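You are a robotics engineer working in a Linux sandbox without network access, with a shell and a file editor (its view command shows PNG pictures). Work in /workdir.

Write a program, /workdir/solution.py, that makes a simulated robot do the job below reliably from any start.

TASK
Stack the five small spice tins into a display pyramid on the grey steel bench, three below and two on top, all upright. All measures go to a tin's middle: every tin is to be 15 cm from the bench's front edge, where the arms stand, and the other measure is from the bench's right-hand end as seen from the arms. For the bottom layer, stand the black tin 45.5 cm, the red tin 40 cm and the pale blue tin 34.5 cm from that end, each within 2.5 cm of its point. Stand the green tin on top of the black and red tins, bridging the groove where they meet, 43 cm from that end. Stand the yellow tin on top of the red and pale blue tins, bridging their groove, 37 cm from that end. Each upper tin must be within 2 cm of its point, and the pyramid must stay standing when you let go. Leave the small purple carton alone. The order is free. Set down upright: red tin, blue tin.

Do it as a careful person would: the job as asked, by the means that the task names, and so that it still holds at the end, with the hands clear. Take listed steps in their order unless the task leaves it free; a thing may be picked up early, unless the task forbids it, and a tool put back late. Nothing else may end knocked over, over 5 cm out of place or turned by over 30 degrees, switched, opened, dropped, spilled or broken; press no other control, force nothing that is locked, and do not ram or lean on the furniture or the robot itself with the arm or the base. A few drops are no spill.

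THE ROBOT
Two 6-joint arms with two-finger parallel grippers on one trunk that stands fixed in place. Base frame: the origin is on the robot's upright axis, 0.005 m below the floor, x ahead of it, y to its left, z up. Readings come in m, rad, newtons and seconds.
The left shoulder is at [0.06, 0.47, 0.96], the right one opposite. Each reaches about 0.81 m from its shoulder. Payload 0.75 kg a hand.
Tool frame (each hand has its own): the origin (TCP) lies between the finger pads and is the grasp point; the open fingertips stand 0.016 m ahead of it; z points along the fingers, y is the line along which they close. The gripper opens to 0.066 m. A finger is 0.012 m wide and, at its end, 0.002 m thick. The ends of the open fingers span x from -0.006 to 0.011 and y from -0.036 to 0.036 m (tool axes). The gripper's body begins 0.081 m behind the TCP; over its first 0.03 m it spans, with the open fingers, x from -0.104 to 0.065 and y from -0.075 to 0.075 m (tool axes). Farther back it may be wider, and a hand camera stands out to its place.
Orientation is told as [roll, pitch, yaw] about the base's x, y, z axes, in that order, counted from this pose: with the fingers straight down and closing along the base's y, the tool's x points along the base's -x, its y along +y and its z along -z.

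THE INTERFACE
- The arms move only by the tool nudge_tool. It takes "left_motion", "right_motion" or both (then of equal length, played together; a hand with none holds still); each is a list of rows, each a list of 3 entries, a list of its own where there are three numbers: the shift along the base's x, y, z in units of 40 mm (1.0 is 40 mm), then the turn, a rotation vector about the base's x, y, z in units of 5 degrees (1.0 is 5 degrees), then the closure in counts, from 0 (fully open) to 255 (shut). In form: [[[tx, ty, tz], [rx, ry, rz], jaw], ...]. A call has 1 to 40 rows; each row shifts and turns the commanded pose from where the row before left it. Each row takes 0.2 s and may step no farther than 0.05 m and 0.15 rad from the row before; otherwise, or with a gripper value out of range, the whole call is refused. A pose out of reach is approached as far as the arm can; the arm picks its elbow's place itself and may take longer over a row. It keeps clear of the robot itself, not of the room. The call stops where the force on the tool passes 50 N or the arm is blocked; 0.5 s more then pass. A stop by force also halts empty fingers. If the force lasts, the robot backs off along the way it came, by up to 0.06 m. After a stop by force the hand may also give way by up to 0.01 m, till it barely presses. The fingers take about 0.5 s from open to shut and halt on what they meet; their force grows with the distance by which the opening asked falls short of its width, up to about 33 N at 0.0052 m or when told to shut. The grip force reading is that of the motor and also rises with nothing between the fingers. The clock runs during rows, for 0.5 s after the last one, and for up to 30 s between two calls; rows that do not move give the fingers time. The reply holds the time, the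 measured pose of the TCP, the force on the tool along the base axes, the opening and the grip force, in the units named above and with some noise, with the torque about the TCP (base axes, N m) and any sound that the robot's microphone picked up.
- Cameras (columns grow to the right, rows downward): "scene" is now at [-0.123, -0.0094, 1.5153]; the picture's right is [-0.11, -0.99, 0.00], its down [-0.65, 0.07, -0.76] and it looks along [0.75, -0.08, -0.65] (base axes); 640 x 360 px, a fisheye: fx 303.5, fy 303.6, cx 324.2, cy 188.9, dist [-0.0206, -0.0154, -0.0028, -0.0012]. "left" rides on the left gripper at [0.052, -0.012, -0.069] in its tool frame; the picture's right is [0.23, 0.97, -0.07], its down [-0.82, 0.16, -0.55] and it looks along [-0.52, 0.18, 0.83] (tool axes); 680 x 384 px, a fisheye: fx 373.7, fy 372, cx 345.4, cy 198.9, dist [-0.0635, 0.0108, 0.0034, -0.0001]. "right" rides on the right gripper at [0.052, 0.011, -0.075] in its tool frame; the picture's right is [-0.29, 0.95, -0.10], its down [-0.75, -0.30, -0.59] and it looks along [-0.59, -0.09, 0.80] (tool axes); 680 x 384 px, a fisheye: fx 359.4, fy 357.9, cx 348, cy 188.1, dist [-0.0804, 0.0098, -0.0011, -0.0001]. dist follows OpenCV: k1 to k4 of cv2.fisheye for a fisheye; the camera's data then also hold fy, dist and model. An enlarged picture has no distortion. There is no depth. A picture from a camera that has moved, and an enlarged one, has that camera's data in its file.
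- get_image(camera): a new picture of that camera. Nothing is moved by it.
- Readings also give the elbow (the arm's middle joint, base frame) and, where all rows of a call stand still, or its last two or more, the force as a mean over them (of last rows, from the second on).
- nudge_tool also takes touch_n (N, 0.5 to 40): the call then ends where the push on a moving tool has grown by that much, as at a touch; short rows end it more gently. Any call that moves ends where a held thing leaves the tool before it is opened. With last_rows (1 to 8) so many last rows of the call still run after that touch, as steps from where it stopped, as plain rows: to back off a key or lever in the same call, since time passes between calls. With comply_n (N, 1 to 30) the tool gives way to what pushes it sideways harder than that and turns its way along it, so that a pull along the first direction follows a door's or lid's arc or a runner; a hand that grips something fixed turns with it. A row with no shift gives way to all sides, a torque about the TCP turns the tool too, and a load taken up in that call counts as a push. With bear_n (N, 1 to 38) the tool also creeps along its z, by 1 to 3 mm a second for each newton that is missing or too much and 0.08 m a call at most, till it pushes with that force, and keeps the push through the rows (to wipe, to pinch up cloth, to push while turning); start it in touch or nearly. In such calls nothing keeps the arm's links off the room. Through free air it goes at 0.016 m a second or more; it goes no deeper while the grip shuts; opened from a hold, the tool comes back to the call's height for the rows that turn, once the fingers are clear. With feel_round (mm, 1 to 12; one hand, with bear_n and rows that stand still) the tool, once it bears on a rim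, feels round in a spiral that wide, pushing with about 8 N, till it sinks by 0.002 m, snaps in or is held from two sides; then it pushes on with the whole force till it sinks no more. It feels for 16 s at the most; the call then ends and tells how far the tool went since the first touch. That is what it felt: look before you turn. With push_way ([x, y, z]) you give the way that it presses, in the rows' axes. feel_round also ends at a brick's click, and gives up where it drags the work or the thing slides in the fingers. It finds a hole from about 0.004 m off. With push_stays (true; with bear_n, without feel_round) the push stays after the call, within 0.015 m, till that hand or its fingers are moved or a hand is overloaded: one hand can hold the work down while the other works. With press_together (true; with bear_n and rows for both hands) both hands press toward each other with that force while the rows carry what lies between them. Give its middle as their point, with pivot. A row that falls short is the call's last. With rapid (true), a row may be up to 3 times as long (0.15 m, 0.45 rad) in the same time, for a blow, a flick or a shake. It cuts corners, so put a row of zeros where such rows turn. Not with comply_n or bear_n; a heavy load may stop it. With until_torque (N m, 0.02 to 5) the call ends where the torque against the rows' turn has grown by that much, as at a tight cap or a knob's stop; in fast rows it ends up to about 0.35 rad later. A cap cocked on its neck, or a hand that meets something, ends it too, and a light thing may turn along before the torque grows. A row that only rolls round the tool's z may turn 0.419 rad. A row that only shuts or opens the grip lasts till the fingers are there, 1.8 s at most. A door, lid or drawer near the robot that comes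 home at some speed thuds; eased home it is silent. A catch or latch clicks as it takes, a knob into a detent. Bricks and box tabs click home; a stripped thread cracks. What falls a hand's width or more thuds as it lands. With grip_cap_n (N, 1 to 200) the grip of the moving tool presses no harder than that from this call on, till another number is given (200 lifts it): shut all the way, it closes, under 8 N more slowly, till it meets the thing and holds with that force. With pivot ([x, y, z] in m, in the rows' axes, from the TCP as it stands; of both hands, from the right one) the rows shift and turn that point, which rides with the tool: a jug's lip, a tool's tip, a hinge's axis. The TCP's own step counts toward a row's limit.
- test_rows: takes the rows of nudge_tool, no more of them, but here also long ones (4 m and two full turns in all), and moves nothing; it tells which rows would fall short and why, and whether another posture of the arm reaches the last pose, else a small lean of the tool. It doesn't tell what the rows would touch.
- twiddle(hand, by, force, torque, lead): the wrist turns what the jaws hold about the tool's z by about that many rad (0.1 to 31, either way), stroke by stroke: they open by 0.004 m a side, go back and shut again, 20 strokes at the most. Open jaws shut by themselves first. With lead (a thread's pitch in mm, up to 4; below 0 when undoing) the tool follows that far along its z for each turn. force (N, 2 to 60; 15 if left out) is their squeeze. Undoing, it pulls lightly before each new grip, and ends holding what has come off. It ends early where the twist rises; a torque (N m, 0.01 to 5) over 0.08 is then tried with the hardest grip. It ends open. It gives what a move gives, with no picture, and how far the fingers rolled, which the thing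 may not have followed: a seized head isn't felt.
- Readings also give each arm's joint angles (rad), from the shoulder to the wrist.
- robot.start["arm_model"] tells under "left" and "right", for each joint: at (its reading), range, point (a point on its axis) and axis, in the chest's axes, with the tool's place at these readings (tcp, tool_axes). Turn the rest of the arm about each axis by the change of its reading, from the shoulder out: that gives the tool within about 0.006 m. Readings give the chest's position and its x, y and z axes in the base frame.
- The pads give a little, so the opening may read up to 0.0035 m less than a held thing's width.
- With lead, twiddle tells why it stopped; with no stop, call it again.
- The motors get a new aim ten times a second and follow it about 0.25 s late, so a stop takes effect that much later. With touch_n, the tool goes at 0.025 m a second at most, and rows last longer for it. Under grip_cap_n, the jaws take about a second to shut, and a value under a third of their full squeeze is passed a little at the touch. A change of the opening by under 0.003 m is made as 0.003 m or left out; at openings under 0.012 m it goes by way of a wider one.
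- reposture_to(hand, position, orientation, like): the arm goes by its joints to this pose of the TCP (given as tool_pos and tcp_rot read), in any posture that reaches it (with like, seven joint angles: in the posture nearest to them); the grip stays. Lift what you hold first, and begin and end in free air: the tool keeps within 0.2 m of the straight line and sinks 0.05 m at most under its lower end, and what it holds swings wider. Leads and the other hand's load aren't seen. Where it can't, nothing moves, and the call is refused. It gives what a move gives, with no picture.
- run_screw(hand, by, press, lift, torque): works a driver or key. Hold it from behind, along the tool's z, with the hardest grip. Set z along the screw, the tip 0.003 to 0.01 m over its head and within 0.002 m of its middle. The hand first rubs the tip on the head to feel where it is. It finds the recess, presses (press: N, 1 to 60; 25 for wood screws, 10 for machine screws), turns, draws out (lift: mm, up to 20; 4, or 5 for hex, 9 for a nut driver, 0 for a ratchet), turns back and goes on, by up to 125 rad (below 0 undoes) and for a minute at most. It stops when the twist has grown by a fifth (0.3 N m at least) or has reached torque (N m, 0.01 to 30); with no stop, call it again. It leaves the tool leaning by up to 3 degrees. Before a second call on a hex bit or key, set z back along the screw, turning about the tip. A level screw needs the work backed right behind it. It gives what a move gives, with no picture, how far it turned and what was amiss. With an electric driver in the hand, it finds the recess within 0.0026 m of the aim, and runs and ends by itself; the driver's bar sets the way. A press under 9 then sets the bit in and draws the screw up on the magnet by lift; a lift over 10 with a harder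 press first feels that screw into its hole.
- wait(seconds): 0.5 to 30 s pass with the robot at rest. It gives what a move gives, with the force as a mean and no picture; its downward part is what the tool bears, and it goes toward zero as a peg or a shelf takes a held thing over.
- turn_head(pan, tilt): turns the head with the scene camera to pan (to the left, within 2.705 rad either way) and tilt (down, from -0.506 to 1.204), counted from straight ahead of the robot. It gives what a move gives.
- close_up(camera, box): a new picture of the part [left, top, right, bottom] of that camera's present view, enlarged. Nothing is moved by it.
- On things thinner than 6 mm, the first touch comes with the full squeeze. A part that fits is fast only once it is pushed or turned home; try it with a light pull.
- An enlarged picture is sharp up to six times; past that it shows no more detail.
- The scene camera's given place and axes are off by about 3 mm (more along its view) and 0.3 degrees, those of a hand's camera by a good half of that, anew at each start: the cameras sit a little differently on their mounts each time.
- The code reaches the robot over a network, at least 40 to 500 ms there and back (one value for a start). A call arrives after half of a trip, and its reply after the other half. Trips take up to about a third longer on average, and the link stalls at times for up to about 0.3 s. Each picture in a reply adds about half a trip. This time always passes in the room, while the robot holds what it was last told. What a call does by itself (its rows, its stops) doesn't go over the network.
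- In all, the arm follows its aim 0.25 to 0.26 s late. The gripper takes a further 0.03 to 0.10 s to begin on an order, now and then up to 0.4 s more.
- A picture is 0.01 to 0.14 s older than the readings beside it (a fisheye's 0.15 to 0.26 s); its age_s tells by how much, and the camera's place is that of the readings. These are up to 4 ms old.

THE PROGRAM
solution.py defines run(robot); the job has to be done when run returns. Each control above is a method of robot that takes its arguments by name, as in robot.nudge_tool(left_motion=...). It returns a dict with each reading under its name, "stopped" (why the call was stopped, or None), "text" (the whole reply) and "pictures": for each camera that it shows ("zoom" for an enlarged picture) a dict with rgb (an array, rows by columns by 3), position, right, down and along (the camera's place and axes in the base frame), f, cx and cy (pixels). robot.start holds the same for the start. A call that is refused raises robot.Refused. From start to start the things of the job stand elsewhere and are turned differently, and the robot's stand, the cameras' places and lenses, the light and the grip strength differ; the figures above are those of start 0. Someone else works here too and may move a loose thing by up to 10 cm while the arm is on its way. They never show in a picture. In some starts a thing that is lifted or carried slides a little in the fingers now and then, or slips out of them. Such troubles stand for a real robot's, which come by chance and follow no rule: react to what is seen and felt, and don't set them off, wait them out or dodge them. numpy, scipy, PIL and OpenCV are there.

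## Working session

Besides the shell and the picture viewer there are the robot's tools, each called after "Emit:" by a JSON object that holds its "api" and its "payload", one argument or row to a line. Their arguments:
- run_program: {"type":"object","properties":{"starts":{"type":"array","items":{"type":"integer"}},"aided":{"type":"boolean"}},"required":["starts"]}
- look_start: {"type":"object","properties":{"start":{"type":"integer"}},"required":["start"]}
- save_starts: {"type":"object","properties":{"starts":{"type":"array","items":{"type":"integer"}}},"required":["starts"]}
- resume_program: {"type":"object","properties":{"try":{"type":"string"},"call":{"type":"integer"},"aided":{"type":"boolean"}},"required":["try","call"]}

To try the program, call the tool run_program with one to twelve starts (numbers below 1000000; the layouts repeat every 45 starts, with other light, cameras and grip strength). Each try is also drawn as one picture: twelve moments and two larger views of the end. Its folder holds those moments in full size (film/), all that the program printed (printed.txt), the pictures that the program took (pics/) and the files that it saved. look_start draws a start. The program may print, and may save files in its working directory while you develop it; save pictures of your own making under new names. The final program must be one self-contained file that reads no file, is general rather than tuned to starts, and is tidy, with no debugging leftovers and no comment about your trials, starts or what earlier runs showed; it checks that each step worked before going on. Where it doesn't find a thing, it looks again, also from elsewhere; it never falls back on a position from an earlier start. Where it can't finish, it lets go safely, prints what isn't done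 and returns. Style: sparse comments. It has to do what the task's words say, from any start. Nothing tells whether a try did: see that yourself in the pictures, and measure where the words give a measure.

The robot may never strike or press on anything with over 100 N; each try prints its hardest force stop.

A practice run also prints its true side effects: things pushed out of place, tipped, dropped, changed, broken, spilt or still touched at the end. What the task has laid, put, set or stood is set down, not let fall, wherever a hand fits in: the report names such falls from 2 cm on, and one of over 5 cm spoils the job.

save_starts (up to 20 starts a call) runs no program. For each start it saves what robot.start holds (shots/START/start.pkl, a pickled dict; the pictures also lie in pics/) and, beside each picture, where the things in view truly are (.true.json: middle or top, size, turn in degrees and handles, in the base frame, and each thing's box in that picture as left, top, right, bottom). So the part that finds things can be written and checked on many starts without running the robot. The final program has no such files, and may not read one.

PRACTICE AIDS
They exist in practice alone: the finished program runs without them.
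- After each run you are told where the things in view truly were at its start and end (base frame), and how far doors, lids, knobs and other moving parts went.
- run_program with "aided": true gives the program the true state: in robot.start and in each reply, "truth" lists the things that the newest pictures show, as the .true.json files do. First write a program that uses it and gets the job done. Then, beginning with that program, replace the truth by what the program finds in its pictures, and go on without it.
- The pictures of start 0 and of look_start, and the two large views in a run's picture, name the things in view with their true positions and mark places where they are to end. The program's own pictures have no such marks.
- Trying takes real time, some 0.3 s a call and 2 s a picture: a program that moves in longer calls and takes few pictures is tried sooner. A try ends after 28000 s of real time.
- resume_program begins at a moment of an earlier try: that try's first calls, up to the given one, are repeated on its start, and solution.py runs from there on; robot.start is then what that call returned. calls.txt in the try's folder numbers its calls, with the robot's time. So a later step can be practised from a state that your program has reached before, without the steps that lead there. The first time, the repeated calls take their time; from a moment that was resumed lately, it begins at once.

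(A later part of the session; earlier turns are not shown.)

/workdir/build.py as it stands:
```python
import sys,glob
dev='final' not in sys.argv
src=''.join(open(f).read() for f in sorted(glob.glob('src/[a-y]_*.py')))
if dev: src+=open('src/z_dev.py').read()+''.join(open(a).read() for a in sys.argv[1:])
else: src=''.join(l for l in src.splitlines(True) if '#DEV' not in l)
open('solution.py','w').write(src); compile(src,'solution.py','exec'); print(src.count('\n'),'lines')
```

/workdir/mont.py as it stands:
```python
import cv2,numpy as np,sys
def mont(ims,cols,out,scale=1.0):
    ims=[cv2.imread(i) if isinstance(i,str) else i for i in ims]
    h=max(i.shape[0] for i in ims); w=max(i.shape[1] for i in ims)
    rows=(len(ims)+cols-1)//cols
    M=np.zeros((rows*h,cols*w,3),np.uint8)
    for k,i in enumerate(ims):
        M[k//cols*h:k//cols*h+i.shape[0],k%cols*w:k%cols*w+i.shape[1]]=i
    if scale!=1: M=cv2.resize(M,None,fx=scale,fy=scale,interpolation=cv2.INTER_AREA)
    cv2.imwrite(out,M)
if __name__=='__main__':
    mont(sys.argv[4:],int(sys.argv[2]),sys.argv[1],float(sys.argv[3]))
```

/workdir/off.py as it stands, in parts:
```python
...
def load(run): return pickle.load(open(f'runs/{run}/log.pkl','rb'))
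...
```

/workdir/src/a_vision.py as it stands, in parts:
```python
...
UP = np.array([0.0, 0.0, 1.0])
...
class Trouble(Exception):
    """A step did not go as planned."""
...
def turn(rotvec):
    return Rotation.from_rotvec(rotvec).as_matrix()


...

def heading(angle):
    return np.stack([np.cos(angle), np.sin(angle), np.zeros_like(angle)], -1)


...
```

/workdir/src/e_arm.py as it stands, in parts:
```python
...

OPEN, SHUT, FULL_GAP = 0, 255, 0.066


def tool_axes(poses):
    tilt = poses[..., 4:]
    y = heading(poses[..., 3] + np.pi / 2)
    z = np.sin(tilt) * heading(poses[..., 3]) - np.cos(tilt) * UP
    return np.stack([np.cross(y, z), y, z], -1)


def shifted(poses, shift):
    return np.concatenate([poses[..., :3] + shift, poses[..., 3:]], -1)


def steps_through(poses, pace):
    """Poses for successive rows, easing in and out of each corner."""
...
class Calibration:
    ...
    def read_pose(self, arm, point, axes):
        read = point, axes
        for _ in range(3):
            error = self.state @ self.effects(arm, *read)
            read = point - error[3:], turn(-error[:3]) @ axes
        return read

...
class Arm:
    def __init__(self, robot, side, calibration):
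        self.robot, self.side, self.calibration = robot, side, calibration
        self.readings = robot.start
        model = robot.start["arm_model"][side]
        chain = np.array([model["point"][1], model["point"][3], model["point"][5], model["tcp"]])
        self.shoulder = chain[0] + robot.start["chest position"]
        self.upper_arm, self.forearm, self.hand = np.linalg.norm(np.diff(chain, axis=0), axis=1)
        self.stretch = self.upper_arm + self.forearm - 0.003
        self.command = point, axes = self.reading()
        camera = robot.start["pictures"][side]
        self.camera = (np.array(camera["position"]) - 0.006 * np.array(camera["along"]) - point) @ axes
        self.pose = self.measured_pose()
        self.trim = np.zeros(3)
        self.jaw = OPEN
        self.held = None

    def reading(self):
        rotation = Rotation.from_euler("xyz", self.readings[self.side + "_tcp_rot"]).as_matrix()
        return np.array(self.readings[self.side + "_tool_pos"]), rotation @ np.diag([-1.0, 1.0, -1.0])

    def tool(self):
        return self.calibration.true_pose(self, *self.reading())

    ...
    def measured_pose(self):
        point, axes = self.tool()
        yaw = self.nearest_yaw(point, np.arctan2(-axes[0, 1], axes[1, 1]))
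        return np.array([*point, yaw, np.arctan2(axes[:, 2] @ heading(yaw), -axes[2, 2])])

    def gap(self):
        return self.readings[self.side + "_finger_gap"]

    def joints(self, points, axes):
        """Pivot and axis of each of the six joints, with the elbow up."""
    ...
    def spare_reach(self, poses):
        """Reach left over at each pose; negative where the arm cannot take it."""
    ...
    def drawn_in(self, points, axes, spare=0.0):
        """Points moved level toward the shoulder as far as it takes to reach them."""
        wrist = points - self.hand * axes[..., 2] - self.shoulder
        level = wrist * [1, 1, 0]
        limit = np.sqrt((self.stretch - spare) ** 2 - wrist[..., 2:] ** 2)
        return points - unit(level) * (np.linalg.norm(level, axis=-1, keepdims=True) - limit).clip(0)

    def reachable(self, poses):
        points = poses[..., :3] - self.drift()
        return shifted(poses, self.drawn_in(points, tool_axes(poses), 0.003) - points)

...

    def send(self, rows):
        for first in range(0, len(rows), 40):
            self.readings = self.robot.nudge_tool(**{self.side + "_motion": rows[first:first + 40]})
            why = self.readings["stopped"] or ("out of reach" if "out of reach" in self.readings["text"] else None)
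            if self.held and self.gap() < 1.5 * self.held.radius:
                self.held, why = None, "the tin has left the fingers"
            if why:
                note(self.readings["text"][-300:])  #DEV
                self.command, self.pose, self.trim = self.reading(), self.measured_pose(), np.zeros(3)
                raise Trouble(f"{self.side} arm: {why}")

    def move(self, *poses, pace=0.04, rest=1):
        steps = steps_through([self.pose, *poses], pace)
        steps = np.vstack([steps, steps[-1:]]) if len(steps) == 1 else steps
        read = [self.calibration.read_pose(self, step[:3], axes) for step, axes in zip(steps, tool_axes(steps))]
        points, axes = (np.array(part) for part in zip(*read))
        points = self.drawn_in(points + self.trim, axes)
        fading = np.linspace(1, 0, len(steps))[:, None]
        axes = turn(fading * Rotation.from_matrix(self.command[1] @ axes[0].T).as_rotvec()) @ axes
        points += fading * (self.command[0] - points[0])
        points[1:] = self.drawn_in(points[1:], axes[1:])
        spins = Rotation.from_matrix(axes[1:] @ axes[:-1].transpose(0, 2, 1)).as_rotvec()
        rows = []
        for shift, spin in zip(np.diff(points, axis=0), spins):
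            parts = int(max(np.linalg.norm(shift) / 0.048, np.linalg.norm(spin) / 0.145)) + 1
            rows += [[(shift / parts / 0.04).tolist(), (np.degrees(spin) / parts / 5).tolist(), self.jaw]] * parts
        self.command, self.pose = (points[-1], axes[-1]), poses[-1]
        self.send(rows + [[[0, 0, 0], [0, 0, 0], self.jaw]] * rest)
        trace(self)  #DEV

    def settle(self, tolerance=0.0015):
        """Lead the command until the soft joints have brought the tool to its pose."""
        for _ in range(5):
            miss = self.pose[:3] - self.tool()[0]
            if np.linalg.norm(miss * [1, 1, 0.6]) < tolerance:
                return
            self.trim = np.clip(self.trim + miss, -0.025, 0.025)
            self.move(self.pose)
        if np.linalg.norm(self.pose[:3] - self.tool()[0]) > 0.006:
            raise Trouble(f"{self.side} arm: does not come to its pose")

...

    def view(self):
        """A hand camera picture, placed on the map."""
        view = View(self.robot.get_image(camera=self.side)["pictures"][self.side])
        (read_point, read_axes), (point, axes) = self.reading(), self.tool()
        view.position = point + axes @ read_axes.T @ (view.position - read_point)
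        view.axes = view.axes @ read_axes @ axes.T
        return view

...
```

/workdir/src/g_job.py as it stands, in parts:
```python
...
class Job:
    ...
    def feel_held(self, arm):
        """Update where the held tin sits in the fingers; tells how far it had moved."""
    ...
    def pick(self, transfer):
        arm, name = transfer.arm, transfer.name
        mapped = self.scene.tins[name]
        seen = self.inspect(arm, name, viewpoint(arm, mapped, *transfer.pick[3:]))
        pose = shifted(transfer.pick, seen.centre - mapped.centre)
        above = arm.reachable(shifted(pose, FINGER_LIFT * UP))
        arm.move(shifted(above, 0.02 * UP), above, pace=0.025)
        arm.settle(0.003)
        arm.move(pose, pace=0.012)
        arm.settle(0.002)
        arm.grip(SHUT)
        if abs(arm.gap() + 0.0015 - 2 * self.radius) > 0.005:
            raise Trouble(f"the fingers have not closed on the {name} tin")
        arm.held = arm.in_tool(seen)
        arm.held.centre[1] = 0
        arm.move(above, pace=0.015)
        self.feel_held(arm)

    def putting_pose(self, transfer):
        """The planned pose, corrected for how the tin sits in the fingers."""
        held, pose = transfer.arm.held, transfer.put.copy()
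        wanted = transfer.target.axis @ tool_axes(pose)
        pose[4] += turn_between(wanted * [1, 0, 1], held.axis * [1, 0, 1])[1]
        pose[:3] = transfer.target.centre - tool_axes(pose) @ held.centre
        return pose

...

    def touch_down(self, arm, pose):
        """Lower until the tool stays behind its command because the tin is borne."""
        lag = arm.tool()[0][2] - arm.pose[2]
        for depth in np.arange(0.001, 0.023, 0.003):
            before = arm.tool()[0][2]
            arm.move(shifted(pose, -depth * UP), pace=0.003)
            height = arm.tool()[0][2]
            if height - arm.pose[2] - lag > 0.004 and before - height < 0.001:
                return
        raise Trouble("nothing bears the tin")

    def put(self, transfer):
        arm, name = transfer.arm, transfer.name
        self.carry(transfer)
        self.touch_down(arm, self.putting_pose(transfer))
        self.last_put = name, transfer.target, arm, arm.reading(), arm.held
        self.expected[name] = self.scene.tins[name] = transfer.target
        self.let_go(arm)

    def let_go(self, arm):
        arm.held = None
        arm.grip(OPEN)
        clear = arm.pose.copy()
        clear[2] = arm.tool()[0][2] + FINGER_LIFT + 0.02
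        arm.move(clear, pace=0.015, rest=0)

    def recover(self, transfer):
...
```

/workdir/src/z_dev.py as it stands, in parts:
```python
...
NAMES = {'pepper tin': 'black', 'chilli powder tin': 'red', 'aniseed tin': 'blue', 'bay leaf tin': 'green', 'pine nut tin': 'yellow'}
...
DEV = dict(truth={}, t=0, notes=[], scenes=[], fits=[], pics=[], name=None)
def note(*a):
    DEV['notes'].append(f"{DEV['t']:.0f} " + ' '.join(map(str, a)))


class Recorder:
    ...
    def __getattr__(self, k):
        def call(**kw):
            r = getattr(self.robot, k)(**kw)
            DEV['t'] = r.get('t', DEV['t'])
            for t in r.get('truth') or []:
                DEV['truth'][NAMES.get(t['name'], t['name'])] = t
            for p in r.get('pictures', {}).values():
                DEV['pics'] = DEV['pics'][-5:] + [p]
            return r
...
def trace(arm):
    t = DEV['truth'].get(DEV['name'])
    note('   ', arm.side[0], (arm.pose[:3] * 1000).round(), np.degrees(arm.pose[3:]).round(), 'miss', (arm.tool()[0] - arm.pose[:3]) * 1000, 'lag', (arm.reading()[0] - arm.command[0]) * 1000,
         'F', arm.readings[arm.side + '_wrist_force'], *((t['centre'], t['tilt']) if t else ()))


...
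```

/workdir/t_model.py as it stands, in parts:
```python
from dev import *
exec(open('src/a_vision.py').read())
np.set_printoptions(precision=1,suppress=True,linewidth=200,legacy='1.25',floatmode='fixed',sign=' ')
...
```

```bash
cd /workdir && python3 -c "import matplotlib; print(matplotlib.__version__)"; cat > t_hyst.py <<'E'
import pickle,numpy as np,cv2
from mont import mont
np.set_printoptions(precision=1,suppress=True,linewidth=200)
idx=[0,1,3,4,5,6]
ims=[]
for run in ('009_start6','009_start11'):
    M,ch,s,log=pickle.load(open(f'runs/{run}/log.pkl','rb'))
    for k in ('left','right'):
        qc=np.array([l[0][k] for l in log])[:,idx]; qa=np.array([l[2][k+'_joint angles'] for l in log])[:,idx]
        e=(qa-qc)*1000; dq=np.diff(qc,axis=0,prepend=qc[:1])*1000; da=np.diff(qa,axis=0,prepend=qa[:1])*1000
        for j in range(6):
            im=np.full((240,260,3),255,np.uint8); cv2.line(im,(0,120),(260,120),(200,200,200)); cv2.line(im,(130,0),(130,240),(200,200,200)); cv2.rectangle(im,(0,0),(259,239),(0,0,0))
            for y in (-20,-10,10,20,30): cv2.line(im,(125,120-y*3),(135,120-y*3),(0,0,0))
            for i in range(71,len(e)): cv2.circle(im,(int(130+np.clip(dq[i,j],-125,125)),int(120-3*e[i,j])),2,(0,0,255),-1)
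            cv2.putText(im,f'{run[9:]} {k[0]} j{j}',(3,15),0,.5,(0,0,0)); ims.append(im)
        if k=='right' or run=='009_start6':
            print(run,k); print('j1',e[:25,1].round().astype(int)); print('j2',e[24:49,2].round().astype(int))
            for j in (0,3,4,5): print('j',j,e[48:71,j].round().astype(int))
mont(ims,6,'v/a.png')
E
python3 t_hyst.py
```

```text
009_start6 left
j1 [-1  2 -3  0 -2 -7 -7 -3 -7  2  8 14 20 26 32 33 39 35 37 31 37 29 23 17 11]
j2 [12  7  1  1  3 -1  5  8  5  6  2  8 12 13 14  7  8  7  8 12 11  7  3  5  3]
j 0 [3 3 2 3 5 5 6 3 7 6 9 8 9 6 5 8 8 6 5 0 1 2 3]
j 3 [-12 -16 -15 -15 -21 -16 -22 -21 -13  -7 -17 -11 -15 -11  -7 -13 -11  -6  -6 -13 -18 -17 -19]
j 4 [ -3 -11 -10  -7 -12 -11 -11  -9  -3  -5   1   0  -1  -6   2   6  -5  -8  -2 -10 -12 -15 -14]
j 5 [ 5  6  7  1  7  8 11  5  9  7 13 10 14 10  9 11  7 11  5  1  5  1  7]
009_start6 right
j1 [-10  -7 -10  -5  -9  -3  -9  -5 -11  -5   1   7  13  19  25  31  36  38  35  34  37  31  25  19  13]
j2 [13 13 12  6  2  3  4  4 -2  3  0  4 -2  2  8  2 -6  0 -1 -7 -3 -5 -6 -2 -8]
j 0 [ -9 -11 -12 -11 -10 -14  -8  -7  -4  -5  -6  -4  -5  -4  -3  -4  -2  -6  -5 -11  -9 -10 -12]
j 3 [19 13 21 15 13 19 13 10 18 22 18 15 19 18 16 18 15 21 22 20 15 13 21]
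j 4 [ 2  5 -1 -7 -5 -2 -6 -2  4 -2  4 -4  2 12 11  3 -2  4 -2 -4 -7  3  6]
j 5 [-14 -13 -15  -9 -12 -16  -8 -12 -12  -7 -10  -6 -12  -9  -5 -11  -4 -12  -9 -15  -9 -13 -14]
009_start11 right
j1 [-3  0 -1 -5 -1 -7  1 -5  0  7 13 19 25 31 37 42 34 42 37 41 40 34 28 22 16]
j2 [  8   2   3  -1  -7 -11  -2  -8   0  -2  -2   3 -12  -6   0   2  -4  -2  -1   3  -3   0  -3  -3 -11]
j 0 [ -7 -11 -10 -13 -10 -12 -10  -7  -4  -5  -1  -6  -3  -8  -7  -6  -7  -6  -2  -8 -10 -10  -9]
j 3 [16 18 18 19 13 19 16 10 20 19 14 20 16 22 23 22 24 27 17 15 15 15 14]
j 4 [ 4  1  0  7  1 -7  3 -5  1  9  6 12  7  8  7  6  5 11 14  8 -2 -2  2]
j 5 [ -9 -15 -10 -16 -10 -14 -17 -11  -8  -9  -3  -9  -7 -13  -7 -13  -9 -13  -7 -12 -16 -10 -14]Traceback (most recent call last):
  File "<string>", line 1, in <module>
    import matplotlib; print(matplotlib.__version__)
    ^^^^^^^^^^^^^^^^^
ModuleNotFoundError: No module named 'matplotlib'
```

View /workdir/v/a.png

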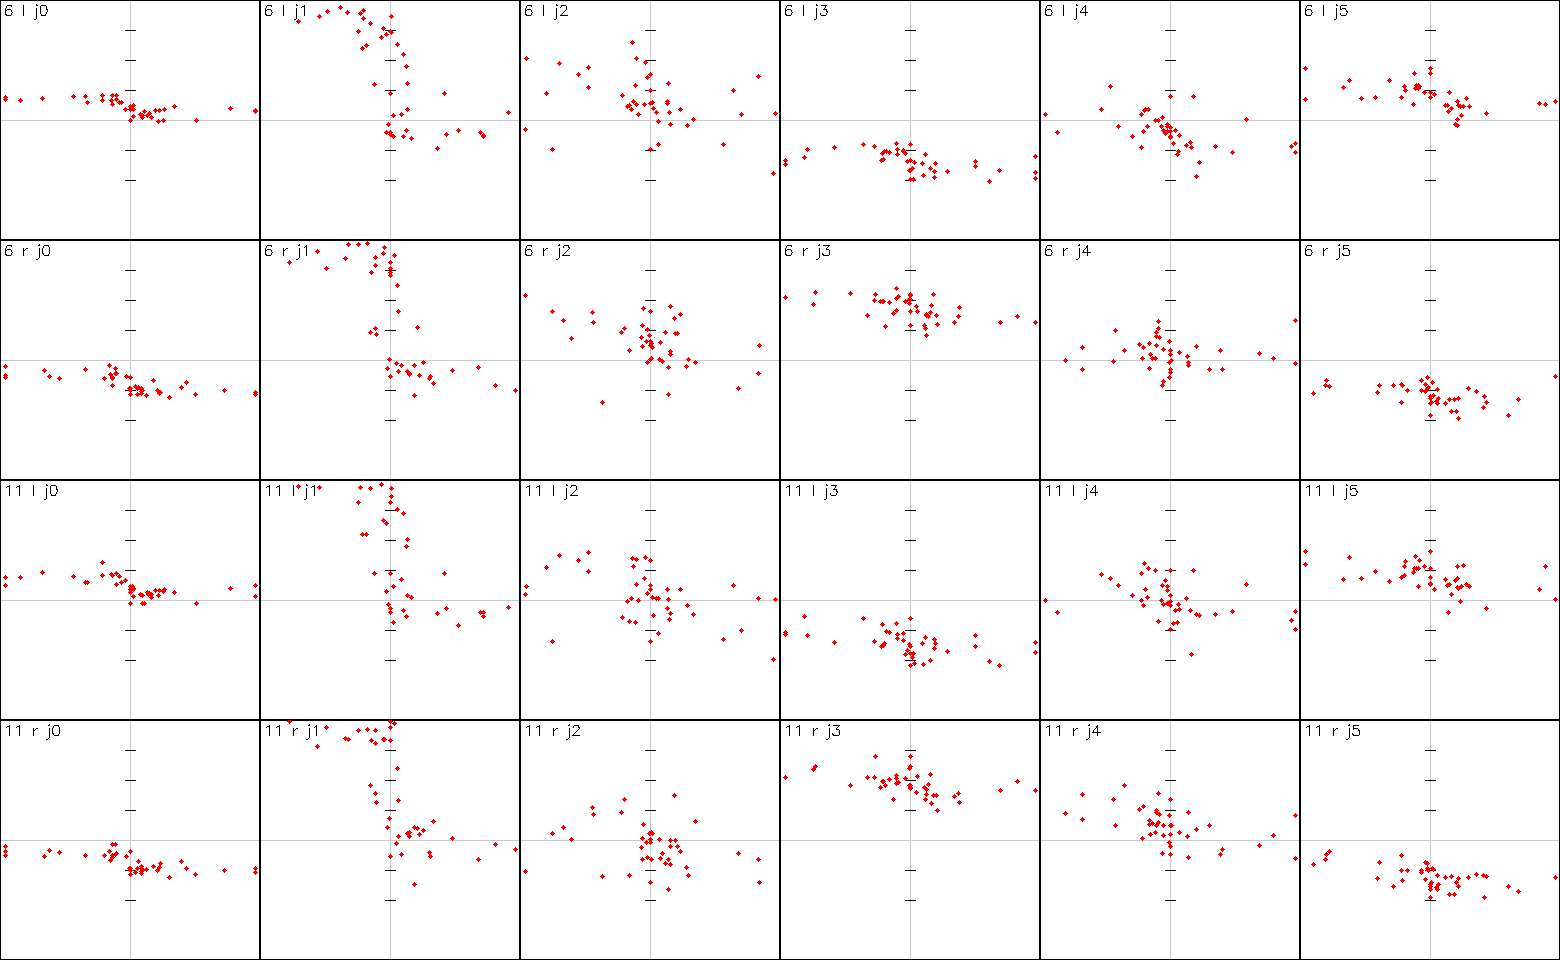

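```bash
cd /workdir && python3 - <<'E'
import re
p='src/e_arm.py'; s=open(p).read()
s=s.replace('''OPEN, SHUT, FULL_GAP = 0, 255, 0.066
''','''OPEN, SHUT, FULL_GAP = 0, 255, 0.066
SHOULDER_SAG, SHOULDER_FRICTION = 0.038, 0.042  # rad of lag for each metre that the wrist stands out
''')
s=s.replace('''        self.trim = np.zeros(3)
        self.jaw = OPEN''','''        self.trim, self.twist = np.zeros(3), np.zeros(3)
        self.slack = 0.0  # the shoulder's friction: 1 when rising, -1 when sinking
        self.jaw = OPEN''')
a=s.index('    def send(self, rows):'); b=s.index('    def view(self):')
s=s[:a]+'''    def send(self, rows):
        """Tells why the rows were cut short, if they were."""
        for first in range(0, len(rows), 40):
            self.readings = self.robot.nudge_tool(**{self.side + "_motion": rows[first:first + 40]})
            if self.held and self.gap() < 1.5 * self.held.radius:
                self.held = None
                return "the tin has left the fingers"
            if self.readings["stopped"] or "out of reach" in self.readings["text"]:
                return self.readings["stopped"] or "out of reach"
        return None

    def follow(self, points, axes, slacks, rest):
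        """Play a path, turned about the shoulder by as much as that joint will lag."""
        _, (_, hinge), _, (wrist, _), _, _ = self.joints(points, axes)
        lever = np.linalg.norm((wrist - self.shoulder)[:, :2], axis=1)
        lead = Rotation.from_rotvec(-hinge * (lever * (SHOULDER_SAG + SHOULDER_FRICTION * np.array(slacks)))[:, None])
        turns = lead * Rotation.from_matrix(axes)
        shifts, spins = np.diff(lead.apply(points - self.shoulder), axis=0), (turns[1:] * turns[:-1].inv()).as_rotvec()
        rows = []
        for shift, spin in zip(shifts, spins):
            parts = int(max(np.linalg.norm(shift) / 0.048, np.linalg.norm(spin) / 0.145)) + 1
            rows += [[(shift / parts / 0.04).tolist(), (np.degrees(spin) / parts / 5).tolist(), self.jaw]] * parts
        why = self.send(rows + [[[0, 0, 0], [0, 0, 0], self.jaw]] * rest)
        if why:
            note(self.readings["text"][-400:])  #DEV
            self.command, self.pose = self.reading(), self.measured_pose()
            self.slack = slacks[np.linalg.norm(points - self.command[0], axis=1).argmin()]
            self.trim, self.twist = np.zeros(3), np.zeros(3)
            raise Trouble(f"{self.side} arm: {why}")
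        self.command, self.slack = (points[-1], axes[-1]), slacks[-1]
        trace(self)  #DEV

    def move(self, *poses, pace=0.04, rest=1):
        steps = steps_through([self.pose, *poses], pace)
        steps = np.vstack([steps, steps[-1:]]) if len(steps) == 1 else steps
        read = [self.calibration.read_pose(self, step[:3], axes) for step, axes in zip(steps, tool_axes(steps))]
        points, axes = (np.array(part) for part in zip(*read))
        axes = turn(self.twist) @ axes
        points = self.drawn_in(points + self.trim, axes)
        fading = np.linspace(1, 0, len(steps))[:, None]
        axes = turn(fading * turn_onto(axes[0], self.command[1])) @ axes
        points += fading * (self.command[0] - points[0])
        points[1:] = self.drawn_in(points[1:], axes[1:])
        slacks = [self.slack]
        for rise in np.diff(self.joints(points, axes)[2][0][:, 2]):
            slacks.append(np.clip(slacks[-1] + rise / 0.0005, -1, 1))
        self.pose = poses[-1]
        self.follow(points, axes, slacks, rest)
        self.twist = np.clip(self.twist + 0.3 * turn_onto(self.tool()[1], tool_axes(self.pose)), -0.06, 0.06)

    def creep(self, shift):
        """A small shift by the elbow and wrist alone, while friction holds the shoulder."""
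        point, axes = self.command
        *_, (wrist, forearm), (_, bend), _ = self.joints(point, axes)
        angle = np.clip(shift @ forearm / (np.cross(wrist - point, bend) @ forearm), -0.05, 0.05)
        shares = np.linspace(0, 1, int(np.linalg.norm(shift) / 0.004) + 2)[:, None]
        self.follow(point + shares * shift, turn(shares * angle * bend) @ axes, self.slack * (shares[:, 0] == 0), 1)

    def settle(self, level=0.0015, height=0.004):
        """Correct what the soft joints have left, to within these tolerances."""
        led = np.zeros(3)
        for gain in (1, 1, 0.8, 0.8, 0.6):
            miss = self.pose[:3] - self.tool()[0]
            if np.linalg.norm(miss / [level, level, height]) < 1 or np.linalg.norm(led) > 0.025:
                break
            led += gain * miss
            self.creep(gain * miss)
        if np.linalg.norm((self.pose[:3] - self.tool()[0]) / (np.array([level, level, height]) + 0.004)) > 1:
            raise Trouble(f"{self.side} arm: does not come to its pose")
        self.trim += led

    def grip(self, jaw):
        self.jaw = jaw
        self.send([[[0, 0, 0], [0, 0, 0], value] for value in (60, 90, jaw, jaw)[jaw == OPEN:]])

'''+s[b:]
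open(p,'w').write(s)
p='src/a_vision.py'; s=open(p).read()
s=s.replace('''def heading(angle):''','''def turn_onto(axes, goal):
    return Rotation.from_matrix(goal @ axes.T).as_rotvec()


def heading(angle):''')
open(p,'w').write(s)
p='src/g_job.py'; s=open(p).read()
s=re.sub(r' *arm.trim = np.zeros\(3\)\n','',s)
s=s.replace('''        arm.settle(0.003)
        arm.move(pose, pace=0.012)
        arm.settle(0.002)''','''        arm.settle(0.003, 0.008)
        arm.move(pose, pace=0.012)
        arm.settle(0.0025, 0.004)''')
s=s.replace('''        arm.move(above, pace=0.015)
        self.feel_held(arm)''','''        arm.move(above, pace=0.015)
        arm.settle(0.008, 0.008)
        self.feel_held(arm)''')
s=s.replace('''        arm.settle(0.003)
        self.feel_held(arm)
        arm.move(shifted(self.putting_pose(transfer), (arrival[2] - 0.008) * UP), pace=0.01)
        for _ in range(3):
            arm.move(shifted(self.putting_pose(transfer), 0.008 * UP), pace=0.007)''','''        arm.settle(0.003, 0.008)
        self.feel_held(arm)
        arm.move(shifted(self.putting_pose(transfer), (arrival[2] - 0.008) * UP), pace=0.01)
        for _ in range(3):
            arm.move(shifted(self.putting_pose(transfer), 0.01 * UP), pace=0.007)''')
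a=s.index('    def touch_down'); b=s.index('    def put(self')
s=s[:a]+'''    def touch_down(self, arm, pose):
        """Lower until the tool no longer follows because the tin is borne."""
        height, pressed = arm.tool()[0][2], 0.0
        while height > pose[2] - 0.012:
            step = max(height - pose[2] - 0.001 if not pressed else 0, 0.003)
            arm.creep(-step * UP)
            sunk = height - arm.tool()[0][2]
            height, pressed = height - sunk, pressed + step if sunk < 0.0008 else 0.0
            arm.pose = np.array([*pose[:2], height, *pose[3:]])
            if pressed > (0.005 if height < pose[2] + 0.005 else 0.011):
                return
        raise Trouble("nothing bears the tin")

'''+s[b:]
s=s.replace('''        arm.move(clear, pace=0.015, rest=0)
''','''        arm.move(arm.reachable(clear), pace=0.015)
        arm.settle(0.01, 0.01)
''')
open(p,'w').write(s)
p='src/z_dev.py'; s=open(p).read()
s=s.replace("""'lag', (arm.reading()[0] - arm.command[0]) * 1000,
         'F', arm.readings[arm.side + '_wrist_force'],""","""'lag', ((arm.reading()[0] - arm.command[0]) * 1000).round(), f's{arm.slack:.1f}', f'sp{arm.spare_reach(arm.pose) * 1000:.0f}',
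         'F', np.round(arm.readings[arm.side + '_wrist_force']),""")
s=s.replace("""                DEV['truth'][NAMES.get(t['name'], t['name'])] = t
""","""                n = NAMES.get(t['name'], t['name'])
                old = DEV['truth'].get(n)
                if old and 'centre' in t and n != DEV['name'] and np.linalg.norm(np.subtract(old['centre'], t['centre'])) > 0.0025:
                    note('MOVED', n, old['centre'], t['centre'], t.get('tilt'))
                DEV['truth'][n] = t
""")
open(p,'w').write(s)
E
python3 build.py
```

```text
1250 lines
```

Emit:
{"api": "run_program", "payload": {
  "starts": [6,11],
  "aided": true
}}

```text
start 6: the program ran to its end; ended at 474 s after 300 calls; force stops 0; side effects: none; picture: runs/010_start6/film.png
truly, at the start (base frame, m): pepper tin middle [0.563, 0.109, 0.936], turned 18.0 degrees; chilli powder tin middle [0.531, -0.012, 0.936], turned -87.0 degrees; aniseed tin middle [0.574, -0.34, 0.936], turned 109.0 degrees; bay leaf tin middle [0.652, 0.088, 0.936], turned 12.0 degrees; pine nut tin middle [0.589, 0.192, 0.936], turned -87.0 degrees; orange half middle [0.753, 0.683, 0.934], turned 133.0 degrees; orange half middle [0.742, 0.766, 0.934], turned 125.0 degrees; yeast carton middle [0.564, 0.333, 0.936], turned -45.0 degrees; orange half middle [0.731, 0.848, 0.934], turned 123.0 degrees; walnut middle [0.756, 0.548, 0.929], turned 17.0 degrees
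truly, at the end (base frame, m): pepper tin middle [0.641, -0.151, 0.936], turned -48.0 degrees; packing bench corner top [0.65, -0.343, 0.906], turned -87.0 degrees; chilli powder tin middle [0.643, -0.21, 0.936], turned -69.0 degrees; aniseed tin middle [0.648, -0.266, 0.936], turned 164.0 degrees; bay leaf tin middle [0.643, -0.181, 0.997], turned -14.0 degrees; pine nut tin middle [0.644, -0.239, 0.997], turned -76.0 degrees
the black tin is not where it was; looking again
The pyramid stands. Off their points by: black 9 mm, red 5 mm, blue 4 mm, green 4 mm, yellow 6 mm

start 11: the program ran to its end; ended at 501 s after 249 calls; force stops 0; side effects: none; picture: runs/010_start11/film.png
truly, at the start (base frame, m): pepper tin middle [0.558, 0.062, 0.929], turned -85.0 degrees; packing bench corner top [0.66, -0.313, 0.899], turned -85.0 degrees; chilli powder tin middle [0.581, -0.015, 0.929], turned 23.0 degrees; aniseed tin middle [0.59, -0.317, 0.929], turned -85.0 degrees; bay leaf tin middle [0.651, 0.081, 0.929], turned 19.0 degrees; pine nut tin middle [0.589, 0.175, 0.929], turned -85.0 degrees; orange half middle [0.737, 0.692, 0.927], turned 131.0 degrees; orange half middle [0.73, 0.775, 0.927], turned 123.0 degrees; walnut middle [0.743, 0.581, 0.922], turned 19.0 degrees; yeast carton middle [0.549, 0.327, 0.929], turned -93.0 degrees; orange half middle [0.723, 0.858, 0.927], turned 121.0 degrees; walnut middle [0.747, 0.531, 0.921], turned -175.0 degrees
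truly, at the end (base frame, m): pepper tin middle [0.645, -0.127, 0.929], turned -85.0 degrees; packing bench corner top [0.66, -0.313, 0.899], turned -85.0 degrees; chilli powder tin middle [0.649, -0.181, 0.929], turned 60.0 degrees; aniseed tin middle [0.656, -0.233, 0.929], turned -30.0 degrees; bay leaf tin middle [0.648, -0.155, 0.989], turned -7.0 degrees; pine nut tin middle [0.652, -0.207, 0.989], turned -68.0 degrees
The pyramid stands. Off their points by: black 2 mm, red 2 mm, blue 2 mm, green 5 mm, yellow 3 mm
```

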